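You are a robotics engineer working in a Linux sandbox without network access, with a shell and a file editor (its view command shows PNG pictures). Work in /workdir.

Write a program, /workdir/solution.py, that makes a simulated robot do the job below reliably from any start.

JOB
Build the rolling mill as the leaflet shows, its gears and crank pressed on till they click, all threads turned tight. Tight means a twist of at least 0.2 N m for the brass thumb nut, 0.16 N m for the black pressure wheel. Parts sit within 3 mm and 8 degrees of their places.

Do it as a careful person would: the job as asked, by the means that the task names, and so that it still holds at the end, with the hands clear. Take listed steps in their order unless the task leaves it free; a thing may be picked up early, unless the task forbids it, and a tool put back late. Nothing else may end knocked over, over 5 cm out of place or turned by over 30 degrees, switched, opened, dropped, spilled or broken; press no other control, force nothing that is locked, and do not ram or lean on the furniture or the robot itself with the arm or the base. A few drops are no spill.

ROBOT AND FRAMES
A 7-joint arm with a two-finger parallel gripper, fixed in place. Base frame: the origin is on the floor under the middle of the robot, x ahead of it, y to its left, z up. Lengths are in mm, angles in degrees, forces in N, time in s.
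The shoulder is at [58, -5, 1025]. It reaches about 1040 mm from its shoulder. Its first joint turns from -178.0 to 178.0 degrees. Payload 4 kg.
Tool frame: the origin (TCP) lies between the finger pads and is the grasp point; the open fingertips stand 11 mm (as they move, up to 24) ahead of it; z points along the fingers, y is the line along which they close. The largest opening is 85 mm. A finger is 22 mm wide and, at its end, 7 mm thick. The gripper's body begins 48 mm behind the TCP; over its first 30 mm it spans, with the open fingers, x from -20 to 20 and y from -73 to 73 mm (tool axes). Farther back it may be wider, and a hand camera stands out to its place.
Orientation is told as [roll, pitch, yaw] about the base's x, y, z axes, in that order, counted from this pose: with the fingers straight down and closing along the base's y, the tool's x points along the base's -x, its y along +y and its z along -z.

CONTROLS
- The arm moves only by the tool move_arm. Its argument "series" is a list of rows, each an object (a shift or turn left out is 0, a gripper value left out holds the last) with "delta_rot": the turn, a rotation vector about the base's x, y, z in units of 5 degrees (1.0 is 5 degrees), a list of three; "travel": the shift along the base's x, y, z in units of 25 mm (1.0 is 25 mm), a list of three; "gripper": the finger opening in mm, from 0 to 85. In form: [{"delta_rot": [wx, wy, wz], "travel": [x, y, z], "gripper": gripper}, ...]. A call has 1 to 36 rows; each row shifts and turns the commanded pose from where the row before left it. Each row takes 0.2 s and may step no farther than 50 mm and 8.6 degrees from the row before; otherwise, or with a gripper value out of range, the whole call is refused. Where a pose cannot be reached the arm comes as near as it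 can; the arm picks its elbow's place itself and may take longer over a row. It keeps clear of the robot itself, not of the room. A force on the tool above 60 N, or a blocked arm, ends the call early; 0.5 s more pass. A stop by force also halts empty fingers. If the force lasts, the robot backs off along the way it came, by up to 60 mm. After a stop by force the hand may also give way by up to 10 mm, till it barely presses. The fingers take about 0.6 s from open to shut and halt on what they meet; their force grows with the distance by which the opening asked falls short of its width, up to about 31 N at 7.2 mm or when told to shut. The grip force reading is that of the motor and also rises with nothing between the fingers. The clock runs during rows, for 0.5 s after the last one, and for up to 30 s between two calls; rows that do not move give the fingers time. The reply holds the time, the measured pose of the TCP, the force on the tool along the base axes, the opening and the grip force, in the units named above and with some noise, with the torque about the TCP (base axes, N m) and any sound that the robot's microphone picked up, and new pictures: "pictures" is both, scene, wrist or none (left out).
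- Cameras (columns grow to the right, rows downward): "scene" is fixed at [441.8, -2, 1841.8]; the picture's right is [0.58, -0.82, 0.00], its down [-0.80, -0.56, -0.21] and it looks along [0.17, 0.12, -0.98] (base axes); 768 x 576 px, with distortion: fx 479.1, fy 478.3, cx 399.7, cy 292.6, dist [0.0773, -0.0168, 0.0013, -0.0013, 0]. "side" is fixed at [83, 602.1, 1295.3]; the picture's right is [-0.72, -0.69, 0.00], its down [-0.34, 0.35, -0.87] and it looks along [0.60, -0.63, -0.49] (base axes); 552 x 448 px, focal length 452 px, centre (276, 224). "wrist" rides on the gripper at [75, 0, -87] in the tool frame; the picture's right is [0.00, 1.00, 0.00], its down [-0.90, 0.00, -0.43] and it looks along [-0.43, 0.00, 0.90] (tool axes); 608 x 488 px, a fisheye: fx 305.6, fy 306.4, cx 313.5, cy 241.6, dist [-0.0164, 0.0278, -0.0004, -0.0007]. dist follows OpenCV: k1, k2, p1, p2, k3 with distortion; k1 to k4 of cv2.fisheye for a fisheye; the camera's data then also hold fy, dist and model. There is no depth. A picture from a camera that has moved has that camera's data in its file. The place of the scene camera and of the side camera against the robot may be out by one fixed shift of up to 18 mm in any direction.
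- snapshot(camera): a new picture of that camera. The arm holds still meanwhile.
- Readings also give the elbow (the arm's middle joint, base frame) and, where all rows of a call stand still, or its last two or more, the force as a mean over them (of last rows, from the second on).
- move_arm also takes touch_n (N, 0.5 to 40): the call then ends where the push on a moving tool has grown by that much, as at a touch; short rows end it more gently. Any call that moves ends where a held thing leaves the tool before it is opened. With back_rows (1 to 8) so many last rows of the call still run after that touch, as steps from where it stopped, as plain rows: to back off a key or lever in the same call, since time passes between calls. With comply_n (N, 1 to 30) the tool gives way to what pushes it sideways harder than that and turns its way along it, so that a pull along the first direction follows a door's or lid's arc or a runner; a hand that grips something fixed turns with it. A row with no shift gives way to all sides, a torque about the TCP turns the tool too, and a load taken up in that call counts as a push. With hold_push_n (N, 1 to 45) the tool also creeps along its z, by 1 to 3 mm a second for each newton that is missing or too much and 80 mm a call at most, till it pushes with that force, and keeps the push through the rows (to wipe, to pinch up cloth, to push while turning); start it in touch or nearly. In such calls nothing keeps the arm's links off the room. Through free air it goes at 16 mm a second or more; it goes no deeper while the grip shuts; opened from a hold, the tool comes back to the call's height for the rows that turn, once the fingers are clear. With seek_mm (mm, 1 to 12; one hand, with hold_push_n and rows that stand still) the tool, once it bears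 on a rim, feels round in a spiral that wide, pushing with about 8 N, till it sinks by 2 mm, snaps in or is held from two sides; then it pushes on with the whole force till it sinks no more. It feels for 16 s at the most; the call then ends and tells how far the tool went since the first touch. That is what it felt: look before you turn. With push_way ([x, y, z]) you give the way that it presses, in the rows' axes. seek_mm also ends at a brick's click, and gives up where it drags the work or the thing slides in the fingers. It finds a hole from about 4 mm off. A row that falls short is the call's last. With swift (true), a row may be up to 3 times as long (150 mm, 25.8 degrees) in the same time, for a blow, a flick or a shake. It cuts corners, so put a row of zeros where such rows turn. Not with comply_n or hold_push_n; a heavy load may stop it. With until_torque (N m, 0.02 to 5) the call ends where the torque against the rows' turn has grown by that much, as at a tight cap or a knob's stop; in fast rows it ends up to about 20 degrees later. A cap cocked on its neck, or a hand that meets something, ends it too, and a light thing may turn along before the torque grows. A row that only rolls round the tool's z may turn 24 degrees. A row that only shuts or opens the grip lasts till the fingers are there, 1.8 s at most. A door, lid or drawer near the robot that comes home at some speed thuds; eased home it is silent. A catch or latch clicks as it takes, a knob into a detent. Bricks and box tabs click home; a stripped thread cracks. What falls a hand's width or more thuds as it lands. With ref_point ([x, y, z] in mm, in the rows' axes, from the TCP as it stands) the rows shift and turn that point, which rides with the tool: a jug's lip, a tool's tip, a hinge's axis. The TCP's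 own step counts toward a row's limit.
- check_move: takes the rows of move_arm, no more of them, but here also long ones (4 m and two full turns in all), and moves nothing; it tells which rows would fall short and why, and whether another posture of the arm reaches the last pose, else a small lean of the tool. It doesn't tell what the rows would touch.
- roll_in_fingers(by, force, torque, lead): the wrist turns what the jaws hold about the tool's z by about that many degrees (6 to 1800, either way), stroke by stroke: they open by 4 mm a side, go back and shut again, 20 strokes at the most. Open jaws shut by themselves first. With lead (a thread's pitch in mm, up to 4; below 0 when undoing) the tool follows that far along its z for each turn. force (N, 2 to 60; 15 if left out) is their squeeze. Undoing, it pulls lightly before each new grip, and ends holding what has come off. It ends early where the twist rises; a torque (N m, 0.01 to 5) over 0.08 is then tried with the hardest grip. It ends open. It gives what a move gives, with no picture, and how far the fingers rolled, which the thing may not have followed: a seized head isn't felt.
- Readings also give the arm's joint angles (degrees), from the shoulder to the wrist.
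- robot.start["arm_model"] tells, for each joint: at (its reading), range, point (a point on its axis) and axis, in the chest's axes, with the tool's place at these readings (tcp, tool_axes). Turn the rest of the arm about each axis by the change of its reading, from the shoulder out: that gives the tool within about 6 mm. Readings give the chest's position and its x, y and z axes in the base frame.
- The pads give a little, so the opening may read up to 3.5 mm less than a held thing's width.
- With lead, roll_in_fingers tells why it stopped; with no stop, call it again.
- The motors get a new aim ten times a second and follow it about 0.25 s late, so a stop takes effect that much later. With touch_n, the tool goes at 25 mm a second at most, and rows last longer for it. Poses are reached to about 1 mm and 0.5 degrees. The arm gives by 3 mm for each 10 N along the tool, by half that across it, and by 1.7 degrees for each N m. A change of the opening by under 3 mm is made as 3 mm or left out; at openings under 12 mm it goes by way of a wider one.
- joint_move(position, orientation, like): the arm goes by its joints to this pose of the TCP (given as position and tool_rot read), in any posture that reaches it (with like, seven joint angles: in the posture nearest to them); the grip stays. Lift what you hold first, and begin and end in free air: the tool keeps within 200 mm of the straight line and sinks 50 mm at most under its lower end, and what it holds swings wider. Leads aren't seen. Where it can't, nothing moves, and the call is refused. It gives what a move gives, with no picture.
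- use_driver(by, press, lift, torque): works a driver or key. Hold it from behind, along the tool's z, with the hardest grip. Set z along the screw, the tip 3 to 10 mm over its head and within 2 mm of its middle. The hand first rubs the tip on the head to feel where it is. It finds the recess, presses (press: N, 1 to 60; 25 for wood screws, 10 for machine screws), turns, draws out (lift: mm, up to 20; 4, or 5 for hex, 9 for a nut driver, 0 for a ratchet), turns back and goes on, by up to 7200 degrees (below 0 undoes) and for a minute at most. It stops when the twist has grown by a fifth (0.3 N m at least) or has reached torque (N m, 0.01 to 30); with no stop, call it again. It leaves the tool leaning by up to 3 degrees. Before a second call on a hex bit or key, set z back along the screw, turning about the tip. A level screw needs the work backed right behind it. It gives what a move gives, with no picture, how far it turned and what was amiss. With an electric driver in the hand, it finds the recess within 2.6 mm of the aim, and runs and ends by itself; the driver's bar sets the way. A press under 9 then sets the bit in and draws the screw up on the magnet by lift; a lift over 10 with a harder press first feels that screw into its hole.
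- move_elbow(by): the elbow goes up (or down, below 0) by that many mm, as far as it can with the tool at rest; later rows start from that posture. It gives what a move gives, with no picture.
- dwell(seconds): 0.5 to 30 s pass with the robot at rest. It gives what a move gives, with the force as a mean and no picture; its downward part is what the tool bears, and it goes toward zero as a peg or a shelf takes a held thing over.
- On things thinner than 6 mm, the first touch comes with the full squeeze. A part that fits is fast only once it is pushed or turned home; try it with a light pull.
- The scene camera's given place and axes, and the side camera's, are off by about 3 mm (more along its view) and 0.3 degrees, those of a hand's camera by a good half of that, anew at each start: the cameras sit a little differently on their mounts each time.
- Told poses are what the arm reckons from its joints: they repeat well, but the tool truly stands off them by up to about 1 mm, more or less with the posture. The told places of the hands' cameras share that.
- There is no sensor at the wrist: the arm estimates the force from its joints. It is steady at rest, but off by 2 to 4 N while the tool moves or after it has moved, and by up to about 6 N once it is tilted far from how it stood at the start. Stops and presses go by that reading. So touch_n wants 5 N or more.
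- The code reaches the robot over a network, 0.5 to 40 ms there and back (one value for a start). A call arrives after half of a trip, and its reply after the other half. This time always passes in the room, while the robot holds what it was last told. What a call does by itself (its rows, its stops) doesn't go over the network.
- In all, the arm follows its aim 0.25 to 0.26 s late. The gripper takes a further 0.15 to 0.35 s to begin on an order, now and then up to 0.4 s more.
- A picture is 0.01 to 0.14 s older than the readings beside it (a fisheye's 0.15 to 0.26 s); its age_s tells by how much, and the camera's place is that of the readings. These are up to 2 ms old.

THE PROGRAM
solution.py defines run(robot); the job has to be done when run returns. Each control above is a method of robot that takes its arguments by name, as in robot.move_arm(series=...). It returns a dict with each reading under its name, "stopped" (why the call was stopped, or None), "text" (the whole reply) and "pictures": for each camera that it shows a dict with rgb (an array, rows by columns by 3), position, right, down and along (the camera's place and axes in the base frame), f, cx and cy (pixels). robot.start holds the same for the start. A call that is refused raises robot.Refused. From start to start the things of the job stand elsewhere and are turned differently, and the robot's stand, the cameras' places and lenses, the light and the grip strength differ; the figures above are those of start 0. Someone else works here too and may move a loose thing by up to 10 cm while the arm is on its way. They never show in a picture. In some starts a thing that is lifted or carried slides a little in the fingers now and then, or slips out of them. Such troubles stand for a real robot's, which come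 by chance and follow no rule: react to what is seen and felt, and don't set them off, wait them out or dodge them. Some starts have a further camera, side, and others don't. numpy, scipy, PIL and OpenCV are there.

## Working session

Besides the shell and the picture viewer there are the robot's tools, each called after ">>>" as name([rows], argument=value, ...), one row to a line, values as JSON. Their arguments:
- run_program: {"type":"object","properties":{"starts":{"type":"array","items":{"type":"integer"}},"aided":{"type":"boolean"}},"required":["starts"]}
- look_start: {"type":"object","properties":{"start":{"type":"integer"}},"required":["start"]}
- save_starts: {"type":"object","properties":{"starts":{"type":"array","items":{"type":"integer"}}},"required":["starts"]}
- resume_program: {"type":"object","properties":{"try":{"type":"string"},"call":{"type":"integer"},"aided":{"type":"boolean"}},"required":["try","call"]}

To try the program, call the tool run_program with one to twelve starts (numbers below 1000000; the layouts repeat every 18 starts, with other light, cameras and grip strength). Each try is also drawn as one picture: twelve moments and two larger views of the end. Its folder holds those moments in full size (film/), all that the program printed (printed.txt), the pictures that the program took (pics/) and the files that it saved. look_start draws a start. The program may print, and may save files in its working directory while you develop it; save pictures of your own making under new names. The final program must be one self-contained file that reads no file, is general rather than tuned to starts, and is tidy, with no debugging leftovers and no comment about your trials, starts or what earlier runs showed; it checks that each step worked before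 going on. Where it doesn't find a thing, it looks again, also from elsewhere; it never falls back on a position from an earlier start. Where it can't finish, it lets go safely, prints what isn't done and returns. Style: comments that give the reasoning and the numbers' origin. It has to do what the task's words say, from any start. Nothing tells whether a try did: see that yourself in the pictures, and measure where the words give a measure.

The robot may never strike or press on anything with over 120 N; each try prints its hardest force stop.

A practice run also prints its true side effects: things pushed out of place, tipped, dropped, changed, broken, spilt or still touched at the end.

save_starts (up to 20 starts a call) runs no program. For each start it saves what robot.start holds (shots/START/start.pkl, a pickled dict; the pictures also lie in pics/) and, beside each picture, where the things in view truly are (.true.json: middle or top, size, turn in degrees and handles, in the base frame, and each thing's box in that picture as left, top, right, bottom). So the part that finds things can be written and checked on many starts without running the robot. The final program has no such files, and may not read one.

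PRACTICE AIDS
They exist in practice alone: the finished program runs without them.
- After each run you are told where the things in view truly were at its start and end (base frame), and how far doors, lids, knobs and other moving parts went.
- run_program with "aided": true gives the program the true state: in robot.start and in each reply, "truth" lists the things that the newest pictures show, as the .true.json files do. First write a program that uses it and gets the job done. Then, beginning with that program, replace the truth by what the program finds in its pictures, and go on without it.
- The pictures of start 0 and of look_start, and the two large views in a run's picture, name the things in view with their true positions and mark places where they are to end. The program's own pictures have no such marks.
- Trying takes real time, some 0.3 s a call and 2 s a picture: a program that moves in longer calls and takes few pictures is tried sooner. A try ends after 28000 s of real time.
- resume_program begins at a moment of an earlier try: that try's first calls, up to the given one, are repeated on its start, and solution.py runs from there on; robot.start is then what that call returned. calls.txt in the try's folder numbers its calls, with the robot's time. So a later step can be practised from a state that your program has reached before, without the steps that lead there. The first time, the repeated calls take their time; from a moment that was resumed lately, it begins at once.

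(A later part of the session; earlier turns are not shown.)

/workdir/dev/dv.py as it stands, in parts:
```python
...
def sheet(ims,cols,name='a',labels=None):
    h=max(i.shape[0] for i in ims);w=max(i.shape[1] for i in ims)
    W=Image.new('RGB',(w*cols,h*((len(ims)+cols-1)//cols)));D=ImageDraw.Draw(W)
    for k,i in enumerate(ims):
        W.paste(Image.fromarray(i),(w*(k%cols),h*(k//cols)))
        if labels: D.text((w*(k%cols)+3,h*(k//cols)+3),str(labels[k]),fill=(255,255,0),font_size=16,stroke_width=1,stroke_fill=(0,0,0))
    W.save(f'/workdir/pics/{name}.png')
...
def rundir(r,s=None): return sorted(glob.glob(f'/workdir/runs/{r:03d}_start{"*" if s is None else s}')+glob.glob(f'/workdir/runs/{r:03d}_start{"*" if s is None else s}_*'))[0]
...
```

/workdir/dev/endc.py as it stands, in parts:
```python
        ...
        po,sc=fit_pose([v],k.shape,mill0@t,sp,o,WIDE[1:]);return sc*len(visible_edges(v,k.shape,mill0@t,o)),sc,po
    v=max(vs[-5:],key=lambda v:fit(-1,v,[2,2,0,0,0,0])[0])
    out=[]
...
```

View /workdir/pics/a.png

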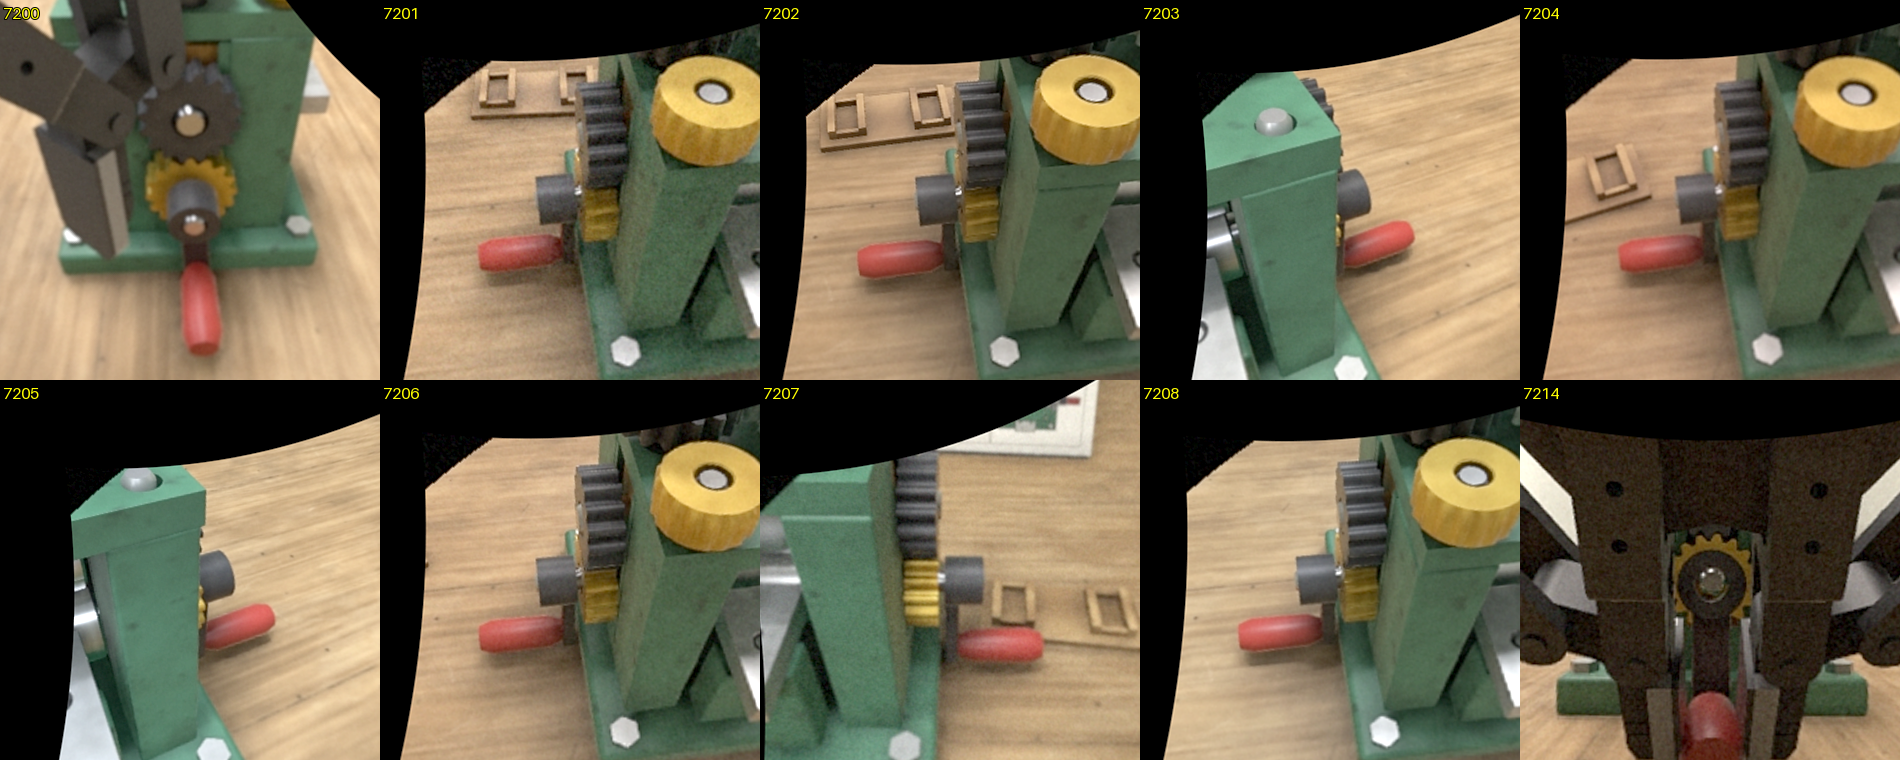

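```bash
cd /workdir/dev; cat > t.py <<'E'
from dv import *
fs=sorted(glob.glob(rundir(29,7214)+'/pics/*_wrist.png'))[-4:]
sheet([np.array(Image.open(f).convert('RGB')) for f in fs[1:]],3,'b',[f[-13:-10] for f in fs[1:]])
fs=sorted(glob.glob(rundir(29,7201)+'/pics/*_wrist.png'))[-32:-8]
sheet([cv2.resize(np.array(Image.open(f).convert('RGB')),None,fx=.55,fy=.55,interpolation=cv2.INTER_AREA) for f in fs],6,'a',[f[-13:-10] for f in fs])
E
python3 t.py
```

```text
(no output)
```

View /workdir/pics/b.png

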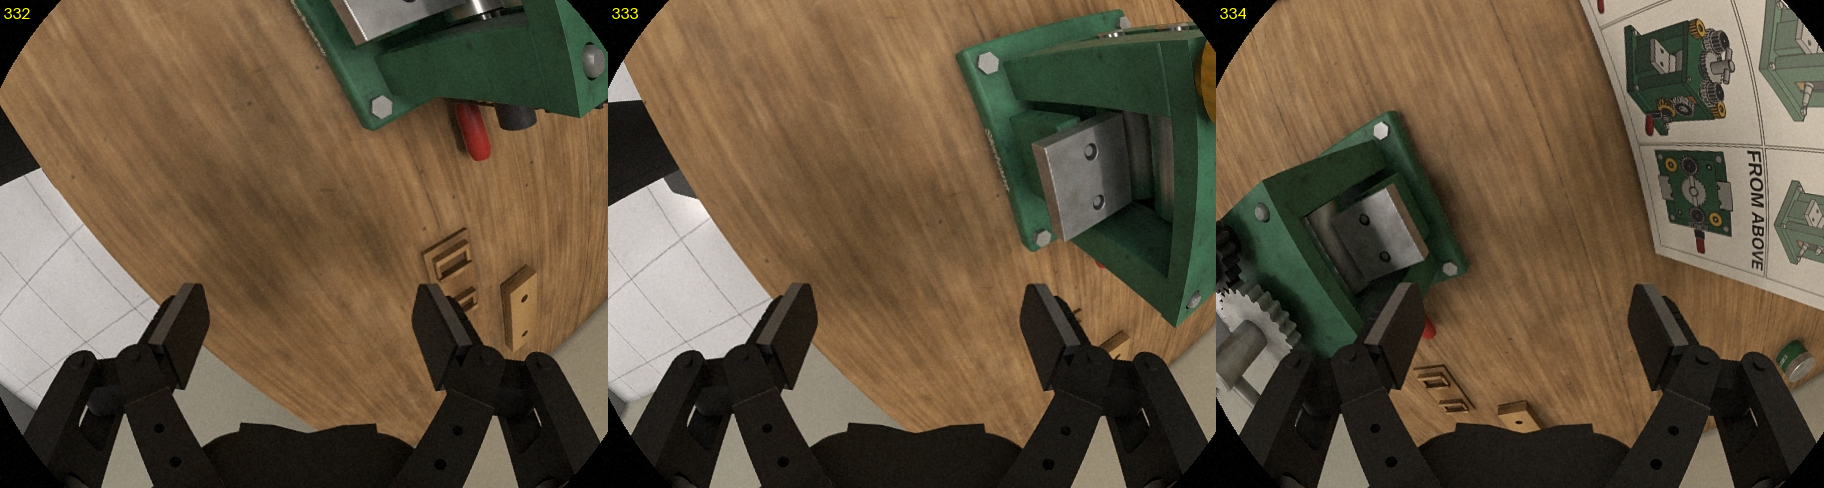

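View /workdir/pics/a.png

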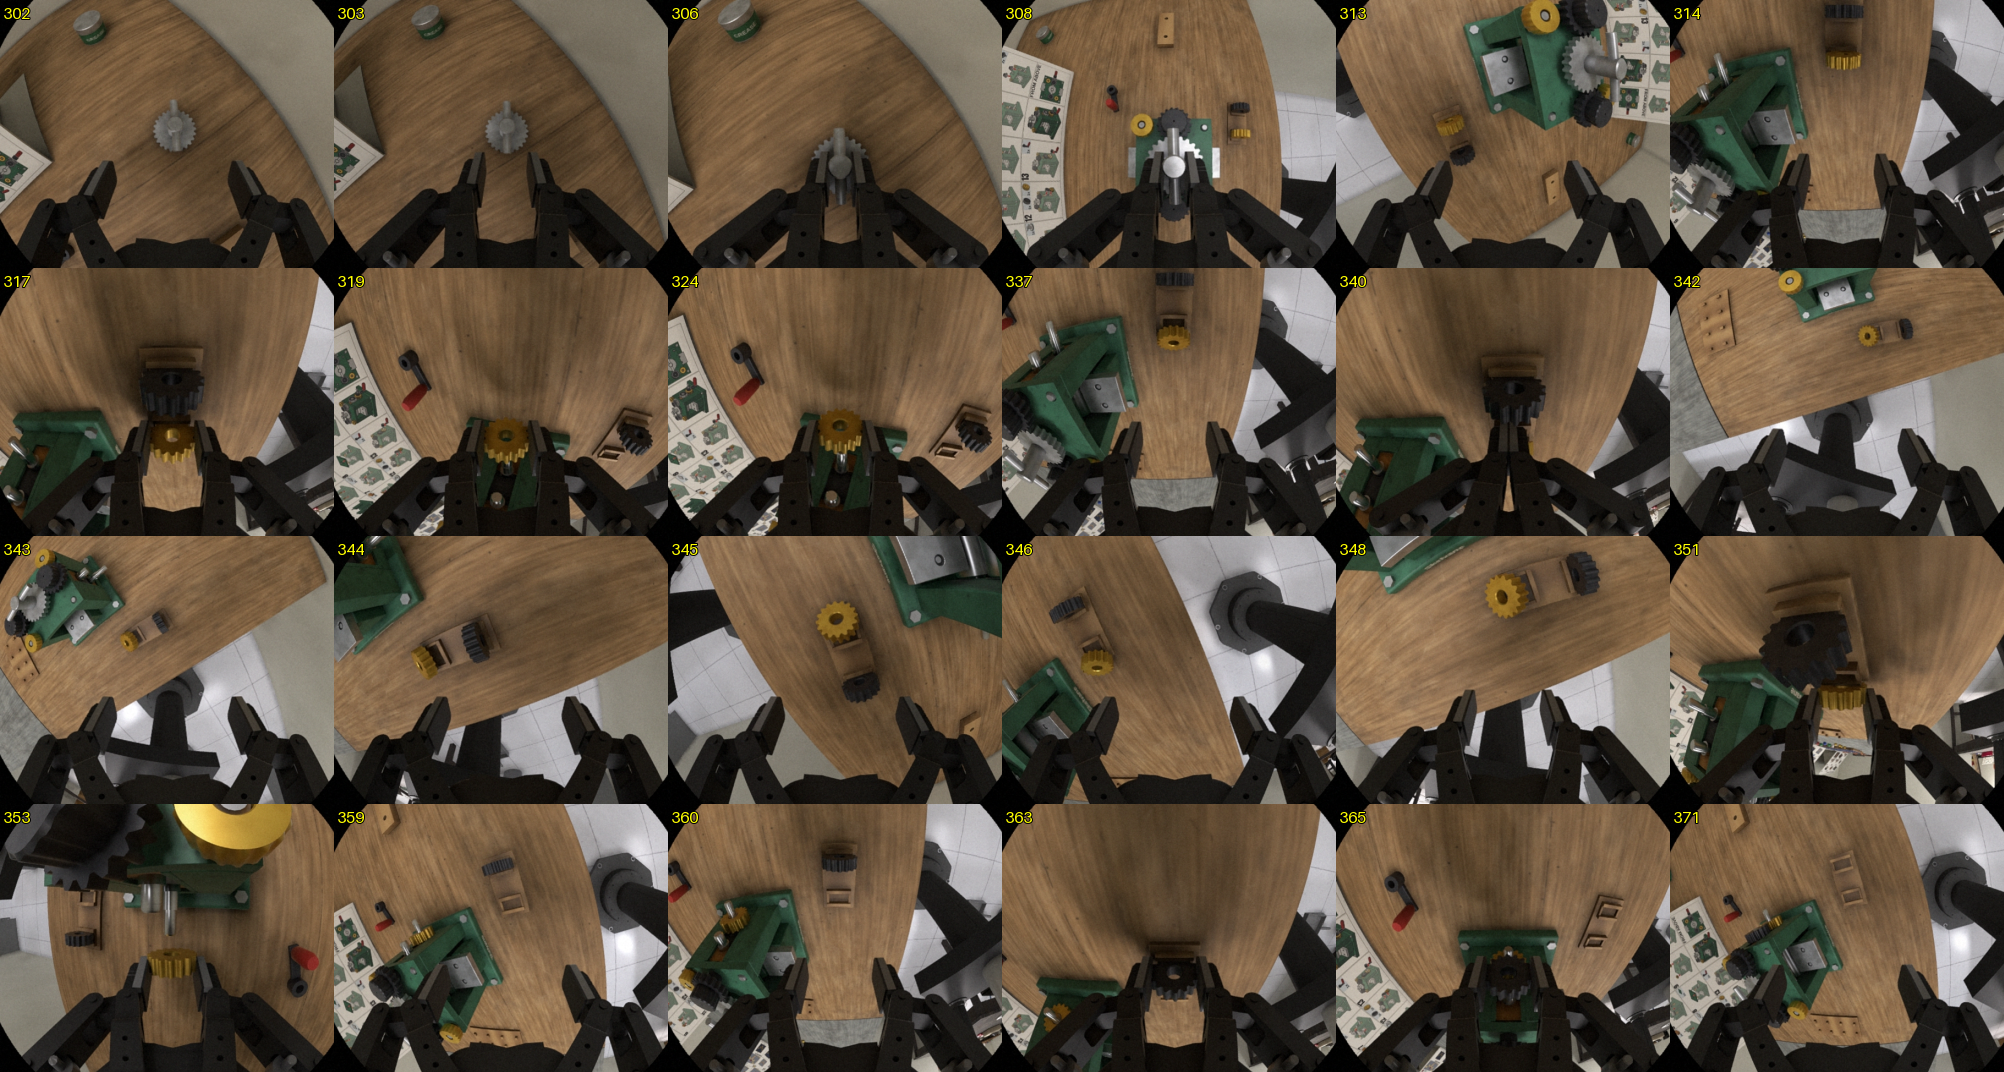

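>>> run_program(starts=[7209,7210,7211,7212,7213,7215,7216,7217,81000,81005])

```text
start 7209: the program ran to its end; ended at 1479 s after 342 calls; force stops 0; side effects: none; picture: runs/030_start7209/film.png
truly, at the start (base frame, mm): 
truly, at the end (base frame, mm): bronze bearing middle [588.0, 162.0, 784.0], turned -45.0 degrees; black spacer block middle [647.0, 103.0, 811.0], turned -45.0 degrees; bronze bearing middle [647.0, 103.0, 839.0], turned 135.0 degrees; steel feed table middle [585.0, 100.0, 806.0], turned -45.0 degrees; bronze bearing middle [648.0, 103.0, 784.0], turned 135.0 degrees; black spacer block middle [588.0, 162.0, 811.0], turned -45.0 degrees; bronze bearing middle [588.0, 162.0, 839.0], turned -46.0 degrees; steel feed table middle [649.0, 164.0, 806.0], turned 135.0 degrees; long steel roll middle [628.0, 122.0, 794.0], turned 45.0 degrees; short steel roll middle [622.0, 128.0, 829.0], turned -135.0 degrees; green mill bridge middle [618.0, 133.0, 870.0], turned 135.0 degrees; silver handle wheel middle [618.0, 132.0, 890.0], turned -45.0 degrees; brass thumb nut middle [672.0, 128.0, 869.0], turned 96.0 degrees; brass thumb nut middle [563.0, 137.0, 869.0], turned -62.0 degrees; black pressure wheel middle [648.0, 103.0, 872.0], turned 72.0 degrees; black pressure wheel middle [588.0, 162.0, 872.0], turned 51.0 degrees
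Mishap: a move ended early: stopped in row 11: the held thing left the tool; the commanded pose is now the measured one.
Mishap: the pressure wheel is not where it was.
The mill is built.

start 7210: the program ran to its end; ended at 1286 s after 281 calls; force stops 0; side effects: none; picture: runs/030_start7210/film.png
truly, at the start (base frame, mm): 
truly, at the end (base frame, mm): bronze bearing middle [541.0, 279.0, 784.0], turned 135.0 degrees; black spacer block middle [541.0, 279.0, 811.0], turned -46.0 degrees; bronze bearing middle [481.0, 339.0, 839.0], turned -45.0 degrees; steel feed table middle [479.0, 277.0, 806.0], turned -45.0 degrees; bronze bearing middle [481.0, 339.0, 784.0], turned 135.0 degrees; black spacer block middle [481.0, 339.0, 811.0], turned -45.0 degrees; bronze bearing middle [540.0, 279.0, 839.0], turned -45.0 degrees; steel feed table middle [543.0, 341.0, 806.0], turned 135.0 degrees; long steel roll middle [522.0, 299.0, 794.0], turned -142.0 degrees; short steel roll middle [515.0, 305.0, 829.0], turned 45.0 degrees; green mill bridge middle [511.0, 308.0, 870.0], turned 135.0 degrees; silver handle wheel middle [512.0, 309.0, 890.0], turned 136.0 degrees; brass thumb nut middle [566.0, 304.0, 869.0], turned 58.0 degrees; brass thumb nut middle [457.0, 314.0, 869.0], turned 145.0 degrees; black pressure wheel middle [481.0, 338.0, 872.0], turned -118.0 degrees; black pressure wheel middle [541.0, 279.0, 872.0], turned 140.0 degrees
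The mill is built.

start 7211: the program ran to its end; ended at 1344 s after 307 calls; force stops 0; side effects: none; picture: runs/030_start7211/film.png
truly, at the start (base frame, mm): 
truly, at the end (base frame, mm): bronze bearing middle [648.0, 244.0, 784.0], turned 135.0 degrees; black spacer block middle [648.0, 244.0, 811.0], turned 135.0 degrees; bronze bearing middle [648.0, 244.0, 839.0], turned -45.0 degrees; steel feed table middle [585.0, 242.0, 806.0], turned -45.0 degrees; bronze bearing middle [587.0, 303.0, 784.0], turned -45.0 degrees; black spacer block middle [587.0, 303.0, 811.0], turned 136.0 degrees; bronze bearing middle [587.0, 303.0, 839.0], turned -44.0 degrees; steel feed table middle [649.0, 305.0, 806.0], turned -45.0 degrees; long steel roll middle [628.0, 264.0, 794.0], turned -134.0 degrees; short steel roll middle [621.0, 270.0, 829.0], turned 46.0 degrees; green mill bridge middle [618.0, 274.0, 870.0], turned 135.0 degrees; silver handle wheel middle [618.0, 274.0, 890.0], turned 137.0 degrees; brass thumb nut middle [672.0, 269.0, 869.0], turned 101.0 degrees; brass thumb nut middle [563.0, 279.0, 869.0], turned 23.0 degrees; black pressure wheel middle [647.0, 244.0, 872.0], turned -127.0 degrees; black pressure wheel middle [588.0, 303.0, 872.0], turned 94.0 degrees
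The mill is built.

start 7212: the program ran to its end; ended at 1668 s after 398 calls; force stops 0; side effects: none; picture: runs/030_start7212/film.png
truly, at the start (base frame, mm): 
truly, at the end (base frame, mm): bronze bearing middle [580.0, 99.0, 784.0], turned 90.0 degrees; black spacer block middle [580.0, 99.0, 811.0], turned 90.0 degrees; bronze bearing middle [580.0, 15.0, 839.0], turned 90.0 degrees; steel feed table middle [625.0, 57.0, 806.0], turned -90.0 degrees; bronze bearing middle [580.0, 15.0, 784.0], turned -90.0 degrees; black spacer block middle [580.0, 15.0, 811.0], turned -90.0 degrees; bronze bearing middle [580.0, 99.0, 839.0], turned -90.0 degrees; steel feed table middle [535.0, 56.0, 806.0], turned 90.0 degrees; long steel roll middle [580.0, 42.0, 794.0], turned 0.0 degrees; short steel roll middle [580.0, 51.0, 829.0], turned 0.0 degrees; green mill bridge middle [580.0, 57.0, 870.0], turned -90.0 degrees; silver handle wheel middle [580.0, 57.0, 890.0], turned 89.0 degrees; brass thumb nut middle [615.0, 15.0, 869.0], turned -109.0 degrees; brass thumb nut middle [545.0, 99.0, 869.0], turned -29.0 degrees; black pressure wheel middle [580.0, 15.0, 872.0], turned 24.0 degrees; black pressure wheel middle [580.0, 99.0, 872.0], turned 3.0 degrees
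Mishap: the lower bearing is not where it was.
Mishap: a move ended early: stopped in row 1: the held thing left the tool; the commanded pose is now the measured one.
Mishap: a move ended early: stopped in row 3: the held thing left the tool; the commanded pose is now the measured one.
Mishap: a move ended early: stopped in row 3: the held thing left the tool; the commanded pose is now the measured one.
Mishap: a move ended early: stopped in row 3: the held thing left the tool; the commanded pose is now the measured one.
Mishap: a move ended early: stopped in row 5: the held thing left the tool; the commanded pose is now the measured one.
Mishap: a move ended early: stopped in row 7: the held thing left the tool; the commanded pose is now the measured one.
The mill is built.

start 7213: the program ran to its end; ended at 1344 s after 300 calls; force stops 0; side effects: none; picture: runs/030_start7213/film.png
truly, at the start (base frame, mm): 
truly, at the end (base frame, mm): bronze bearing middle [517.0, 233.0, 784.0], turned 135.0 degrees; black spacer block middle [576.0, 173.0, 811.0], turned -45.0 degrees; bronze bearing middle [577.0, 173.0, 839.0], turned -45.0 degrees; steel feed table middle [514.0, 171.0, 806.0], turned 135.0 degrees; bronze bearing middle [577.0, 173.0, 784.0], turned 135.0 degrees; black spacer block middle [517.0, 233.0, 811.0], turned 134.0 degrees; bronze bearing middle [517.0, 233.0, 839.0], turned -46.0 degrees; steel feed table middle [579.0, 235.0, 806.0], turned -45.0 degrees; long steel roll middle [557.0, 193.0, 794.0], turned 45.0 degrees; short steel roll middle [551.0, 199.0, 829.0], turned 45.0 degrees; green mill bridge middle [547.0, 204.0, 870.0], turned -45.0 degrees; silver handle wheel middle [547.0, 203.0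, 890.0], turned -45.0 degrees; brass thumb nut middle [601.0, 198.0, 869.0], turned -112.0 degrees; brass thumb nut middle [492.0, 208.0, 869.0], turned -13.0 degrees; black pressure wheel middle [517.0, 233.0, 872.0], turned 34.0 degrees; black pressure wheel middle [577.0, 174.0, 872.0], turned 6.0 degrees
Mishap: a move ended early: stopped in row 10: the held thing left the tool; the commanded pose is now the measured one.
The mill is built.

start 7215: the program ran to its end; ended at 1317 s after 296 calls; force stops 0; side effects: none; picture: runs/030_start7215/film.png
truly, at the start (base frame, mm): 
truly, at the end (base frame, mm): bronze bearing middle [411.0, 410.0, 784.0], turned 135.0 degrees; black spacer block middle [411.0, 410.0, 811.0], turned -45.0 degrees; bronze bearing middle [411.0, 409.0, 839.0], turned -45.0 degrees; steel feed table middle [472.0, 412.0, 806.0], turned -45.0 degrees; bronze bearing middle [471.0, 350.0, 784.0], turned 135.0 degrees; black spacer block middle [470.0, 350.0, 811.0], turned 135.0 degrees; bronze bearing middle [470.0, 350.0, 839.0], turned -45.0 degrees; steel feed table middle [409.0, 349.0, 806.0], turned 135.0 degrees; long steel roll middle [451.0, 370.0, 794.0], turned 45.0 degrees; short steel roll middle [445.0, 376.0, 829.0], turned -135.0 degrees; green mill bridge middle [440.0, 380.0, 870.0], turned -45.0 degrees; silver handle wheel middle [441.0, 380.0, 890.0], turned 135.0 degrees; brass thumb nut middle [495.0, 375.0, 869.0], turned -131.0 degrees; brass thumb nut middle [386.0, 385.0, 869.0], turned -36.0 degrees; black pressure wheel middle [410.0, 410.0, 872.0], turned -71.0 degrees; black pressure wheel middle [470.0, 350.0, 872.0], turned -32.0 degrees
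Mishap: the centre gear is not where it was.
The mill is built.

start 7216: the program ran to its end; ended at 1345 s after 301 calls; force stops 0; side effects: none; picture: runs/030_start7216/film.png
truly, at the start (base frame, mm): 
truly, at the end (base frame, mm): bronze bearing middle [680.0, 115.0, 784.0], turned -90.0 degrees; black spacer block middle [680.0, 199.0, 811.0], turned -90.0 degrees; bronze bearing middle [680.0, 115.0, 839.0], turned -90.0 degrees; steel feed table middle [725.0, 157.0, 806.0], turned -90.0 degrees; bronze bearing middle [680.0, 199.0, 784.0], turned -90.0 degrees; black spacer block middle [680.0, 115.0, 811.0], turned 90.0 degrees; bronze bearing middle [680.0, 199.0, 839.0], turned -90.0 degrees; steel feed table middle [635.0, 157.0, 806.0], turned -90.0 degrees; long steel roll middle [680.0, 142.0, 794.0], turned 180.0 degrees; short steel roll middle [680.0, 151.0, 829.0], turned -180.0 degrees; green mill bridge middle [680.0, 157.0, 870.0], turned 90.0 degrees; silver handle wheel middle [681.0, 157.0, 890.0], turned -95.0 degrees; brass thumb nut middle [715.0, 115.0, 869.0], turned -152.0 degrees; brass thumb nut middle [645.0, 199.0, 869.0], turned 178.0 degrees; black pressure wheel middle [680.0, 115.0, 872.0], turned 160.0 degrees; black pressure wheel middle [680.0, 199.0, 872.0], turned 2.0 degrees
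Mishap: the pressure wheel is not where it was.
The mill is built.

start 7217: the program ran to its end; ended at 1392 s after 322 calls; force stops 0; side effects: none; picture: runs/030_start7217/film.png
truly, at the start (base frame, mm): 
truly, at the end (base frame, mm): bronze bearing middle [623.0, 268.0, 784.0], turned 135.0 degrees; black spacer block middle [682.0, 209.0, 811.0], turned 135.0 degrees; bronze bearing middle [623.0, 268.0, 839.0], turned -45.0 degrees; steel feed table middle [621.0, 207.0, 806.0], turned 135.0 degrees; bronze bearing middle [682.0, 209.0, 784.0], turned 135.0 degrees; black spacer block middle [623.0, 268.0, 811.0], turned -45.0 degrees; bronze bearing middle [682.0, 209.0, 839.0], turned -45.0 degrees; steel feed table middle [684.0, 270.0, 806.0], turned -45.0 degrees; long steel roll middle [663.0, 228.0, 794.0], turned 45.0 degrees; short steel roll middle [656.0, 234.0, 829.0], turned -135.0 degrees; green mill bridge middle [653.0, 238.0, 870.0], turned -45.0 degrees; silver handle wheel middle [652.0, 238.0, 890.0], turned -45.0 degrees; brass thumb nut middle [598.0, 243.0, 869.0], turned -91.0 degrees; brass thumb nut middle [707.0, 234.0, 869.0], turned -5.0 degrees; black pressure wheel middle [623.0, 268.0, 872.0], turned -75.0 degrees; black pressure wheel middle [682.0, 208.0, 872.0], turned -178.0 degrees
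Mishap: a move ended early: stopped in row 4: the held thing left the tool; the commanded pose is now the measured one.
Mishap: the long roller is not where it was.
The mill is built.

start 81000: the program ran to its end; ended at 1348 s after 312 calls; force stops 0; side effects: none; picture: runs/030_start81000/film.png
truly, at the start (base frame, mm): 
truly, at the end (base frame, mm): bronze bearing middle [682.0, 67.0, 784.0], turned 135.0 degrees; black spacer block middle [682.0, 67.0, 811.0], turned 135.0 degrees; bronze bearing middle [622.0, 127.0, 839.0], turned -45.0 degrees; steel feed table middle [621.0, 65.0, 806.0], turned 135.0 degrees; bronze bearing middle [623.0, 127.0, 784.0], turned 135.0 degrees; black spacer block middle [623.0, 127.0, 811.0], turned -45.0 degrees; bronze bearing middle [682.0, 67.0, 839.0], turned -45.0 degrees; steel feed table middle [685.0, 128.0, 806.0], turned -45.0 degrees; long steel roll middle [663.0, 87.0, 794.0], turned -138.0 degrees; short steel roll middle [657.0, 93.0, 829.0], turned 45.0 degrees; green mill bridge middle [653.0, 97.0, 870.0], turned -45.0 degrees; silver handle wheel middle [653.0, 97.0, 890.0], turned -44.0 degrees; brass thumb nut middle [598.0, 102.0, 869.0], turned -39.0 degrees; brass thumb nut middle [707.0, 92.0, 869.0], turned 3.0 degrees; black pressure wheel middle [623.0, 127.0, 872.0], turned -38.0 degrees; black pressure wheel middle [682.0, 68.0, 872.0], turned -125.0 degrees
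The mill is built.

start 81005: the program ran to its end; ended at 1496 s after 347 calls; force stops 0; side effects: none; picture: runs/030_start81005/film.png
truly, at the start (base frame, mm): 
truly, at the end (base frame, mm): bronze bearing middle [682.0, 209.0, 784.0], turned -45.0 degrees; black spacer block middle [683.0, 209.0, 811.0], turned 135.0 degrees; bronze bearing middle [682.0, 209.0, 839.0], turned -44.0 degrees; steel feed table middle [684.0, 270.0, 806.0], turned 134.0 degrees; bronze bearing middle [623.0, 268.0, 784.0], turned 135.0 degrees; black spacer block middle [623.0, 268.0, 811.0], turned 135.0 degrees; bronze bearing middle [623.0, 268.0, 839.0], turned -46.0 degrees; steel feed table middle [621.0, 207.0, 806.0], turned -45.0 degrees; long steel roll middle [663.0, 228.0, 794.0], turned 45.0 degrees; short steel roll middle [657.0, 234.0, 829.0], turned -135.0 degrees; green mill bridge middle [652.0, 239.0, 870.0], turned -45.0 degrees; silver handle wheel middle [652.0, 239.0, 890.0], turned 135.0 degrees; brass thumb nut middle [598.0, 243.0, 869.0], turned -34.0 degrees; brass thumb nut middle [707.0, 234.0, 869.0], turned 143.0 degrees; black pressure wheel middle [622.0, 268.0, 872.0], turned -5.0 degrees; black pressure wheel middle [682.0, 209.0, 872.0], turned -34.0 degrees
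Mishap: a move ended early: stopped in row 3: the held thing left the tool; the commanded pose is now the measured one.
Mishap: a move ended early: stopped in row 3: the held thing left the tool; the commanded pose is now the measured one.
Mishap: a move ended early: stopped in row 3: the held thing left the tool; the commanded pose is now the measured one.
Mishap: a move ended early: stopped in row 3: the held thing left the tool; the commanded pose is now the measured one.
The mill is built.
```

```bash
cd /workdir/dev; sed -i 's/v=max(vs\[-5:\]/v=max(vs[-3:]/' endc.py; python3 endc.py 30 7209:617.7,132.4,-45 7210:511.2,309,-45 7211:617.5,273.6,-45 7212:580,57,-90 7213:546.8,203,-45 7215:440.7,380,-45 7216:680,157,-90 7217:652.5,238.4,-45 81000:652.6,97,-45 81005:652.6,238.5,-45
```

```text
7209 391 frame 0.68 brass gear d=[-0.24 -1.39] a=0.0 e=0.37 n=33 | black gear d=[0.64 0.47] a=0.0 e=0.24 n=19 | crank d=[ 1.61 -0.27] a=2.9 e=0.66 n=136
7210 325 frame 0.54 brass gear d=[-0.62 -1.56] a=0.0 e=0.65 n=26 | black gear d=[-0.68  1.45] a=0.0 e=0.61 n=34 | crank d=[0.67 0.05] a=1.2 e=0.62 n=113
7211 353 frame 0.61 brass gear d=[-0.17 -0.71] a=0.0 e=0.73 n=19 | black gear d=[-0.17  0.02] a=0.0 e=0.54 n=16 | crank d=[1.06 0.85] a=1.6 e=0.72 n=109
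7212 451 frame 0.66 brass gear d=[-0.45  1.92] a=0.0 e=0.61 n=64 | black gear d=[ 0.37 -0.86] a=0.0 e=0.60 n=63 | crank d=[ 1.21 -0.28] a=1.1 e=0.67 n=160
7213 347 frame 0.61 brass gear d=[-0.31  1.25] a=0.0 e=0.70 n=68 | black gear d=[-0.32  1.53] a=0.0 e=0.63 n=87 | crank d=[ 0.69 -0.16] a=0.9 e=0.66 n=149
7215 342 frame 0.64 brass gear d=[-1.06  1.7 ] a=0.0 e=0.66 n=44 | black gear d=[-1.01  2.33] a=0.0 e=0.82 n=63 | crank d=[0.46 0.34] a=0.6 e=0.70 n=165
7216 347 frame 0.60 brass gear d=[-0.23 -0.92] a=0.0 e=0.54 n=50 | black gear d=[-0.41 -1.04] a=0.0 e=0.52 n=50 | crank d=[0.7  0.14] a=0.4 e=0.44 n=103
7217 370 frame 0.63 brass gear d=[-0.36 -1.89] a=0.0 e=0.80 n=20 | black gear d=[-0.52 -0.27] a=0.0 e=0.36 n=15 | crank d=[ 1.11 -0.62] a=2.2 e=0.66 n=98
81000 358 frame 0.70 brass gear d=[-0.38 -1.77] a=0.0 e=0.33 n=30 | black gear d=[ 1.36 -0.28] a=0.0 e=0.30 n=20 | crank d=[ 1.43 -0.61] a=2.2 e=0.58 n=128
81005 395 frame 0.51 brass gear d=[0.34 0.11] a=0.0 e=0.51 n=9 | black gear d=[-0.6 -0.8] a=0.0 e=0.52 n=11 | crank d=[-0.17  0.16] a=3.5 e=0.65 n=84
```

View /workdir/pics/a.png

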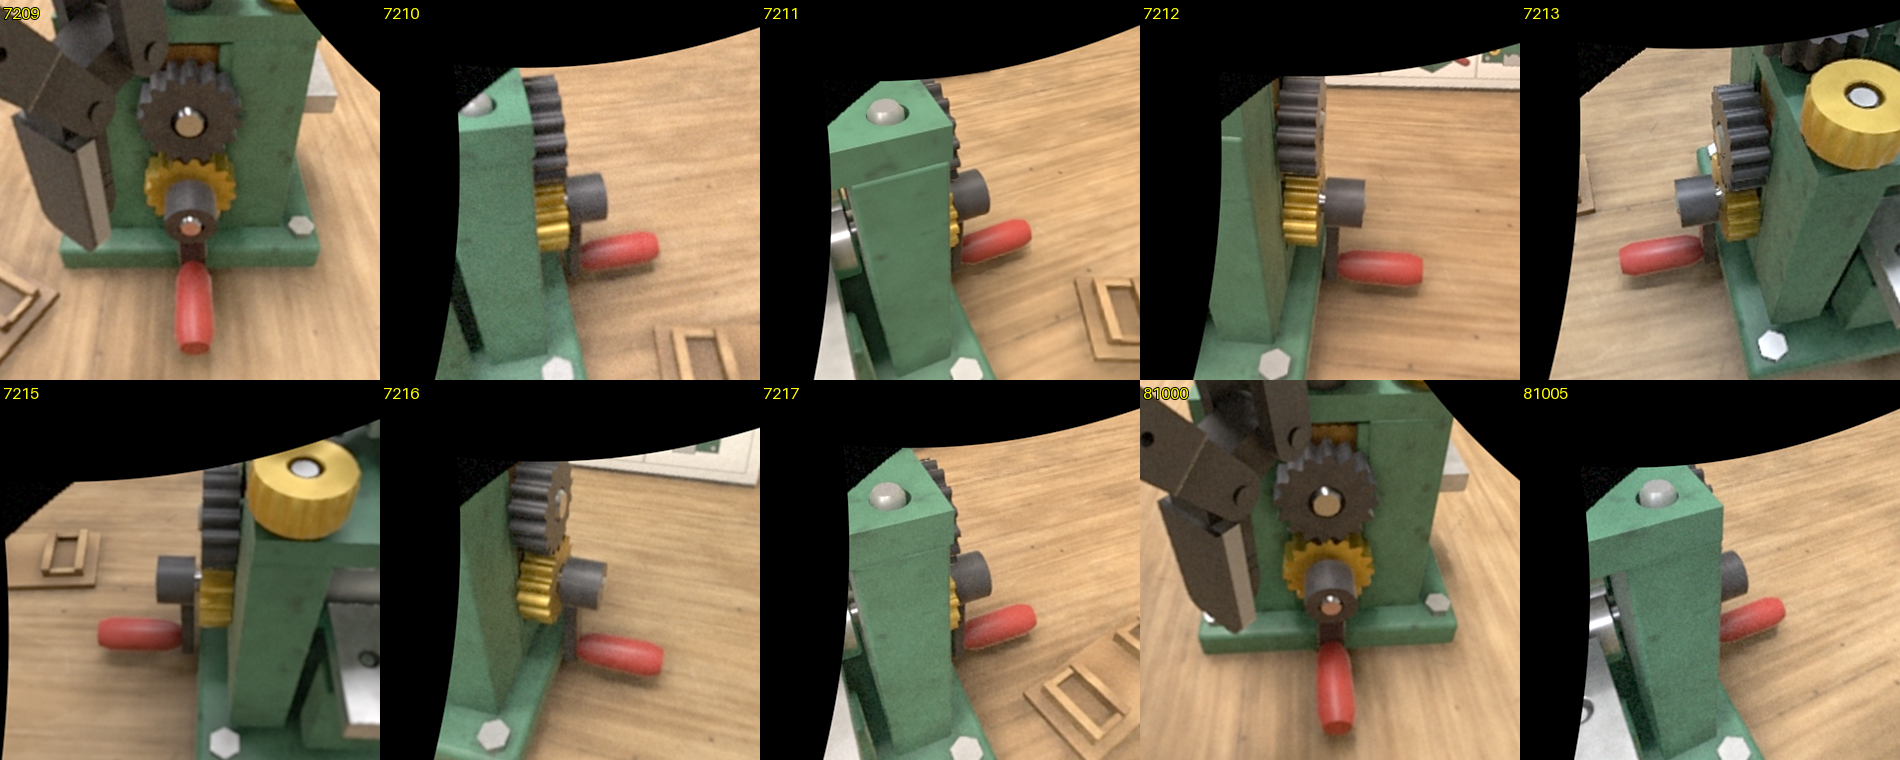

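```bash
cd /workdir; cmp solution.py runs/030_start7209/solution.py && cmp solution.py runs/029_start7200/solution.py && echo same; P="runs/029_*/printed.txt runs/030_*/printed.txt"; echo built $(cat $P | grep -c "mill is built"); echo slips $(cat $P | grep -c "left the") in $(grep -l "left the" $P | wc -l); echo missed $(cat $P | grep -c "missed"); echo notwhere $(cat $P | grep -c "not where"); cat $P | grep -v "left the\|missed\|not where\|is built"
```

```text
same
built 20
slips 29 in 10
missed 6
notwhere 5
Mishap: the brass gear does not go in.
```

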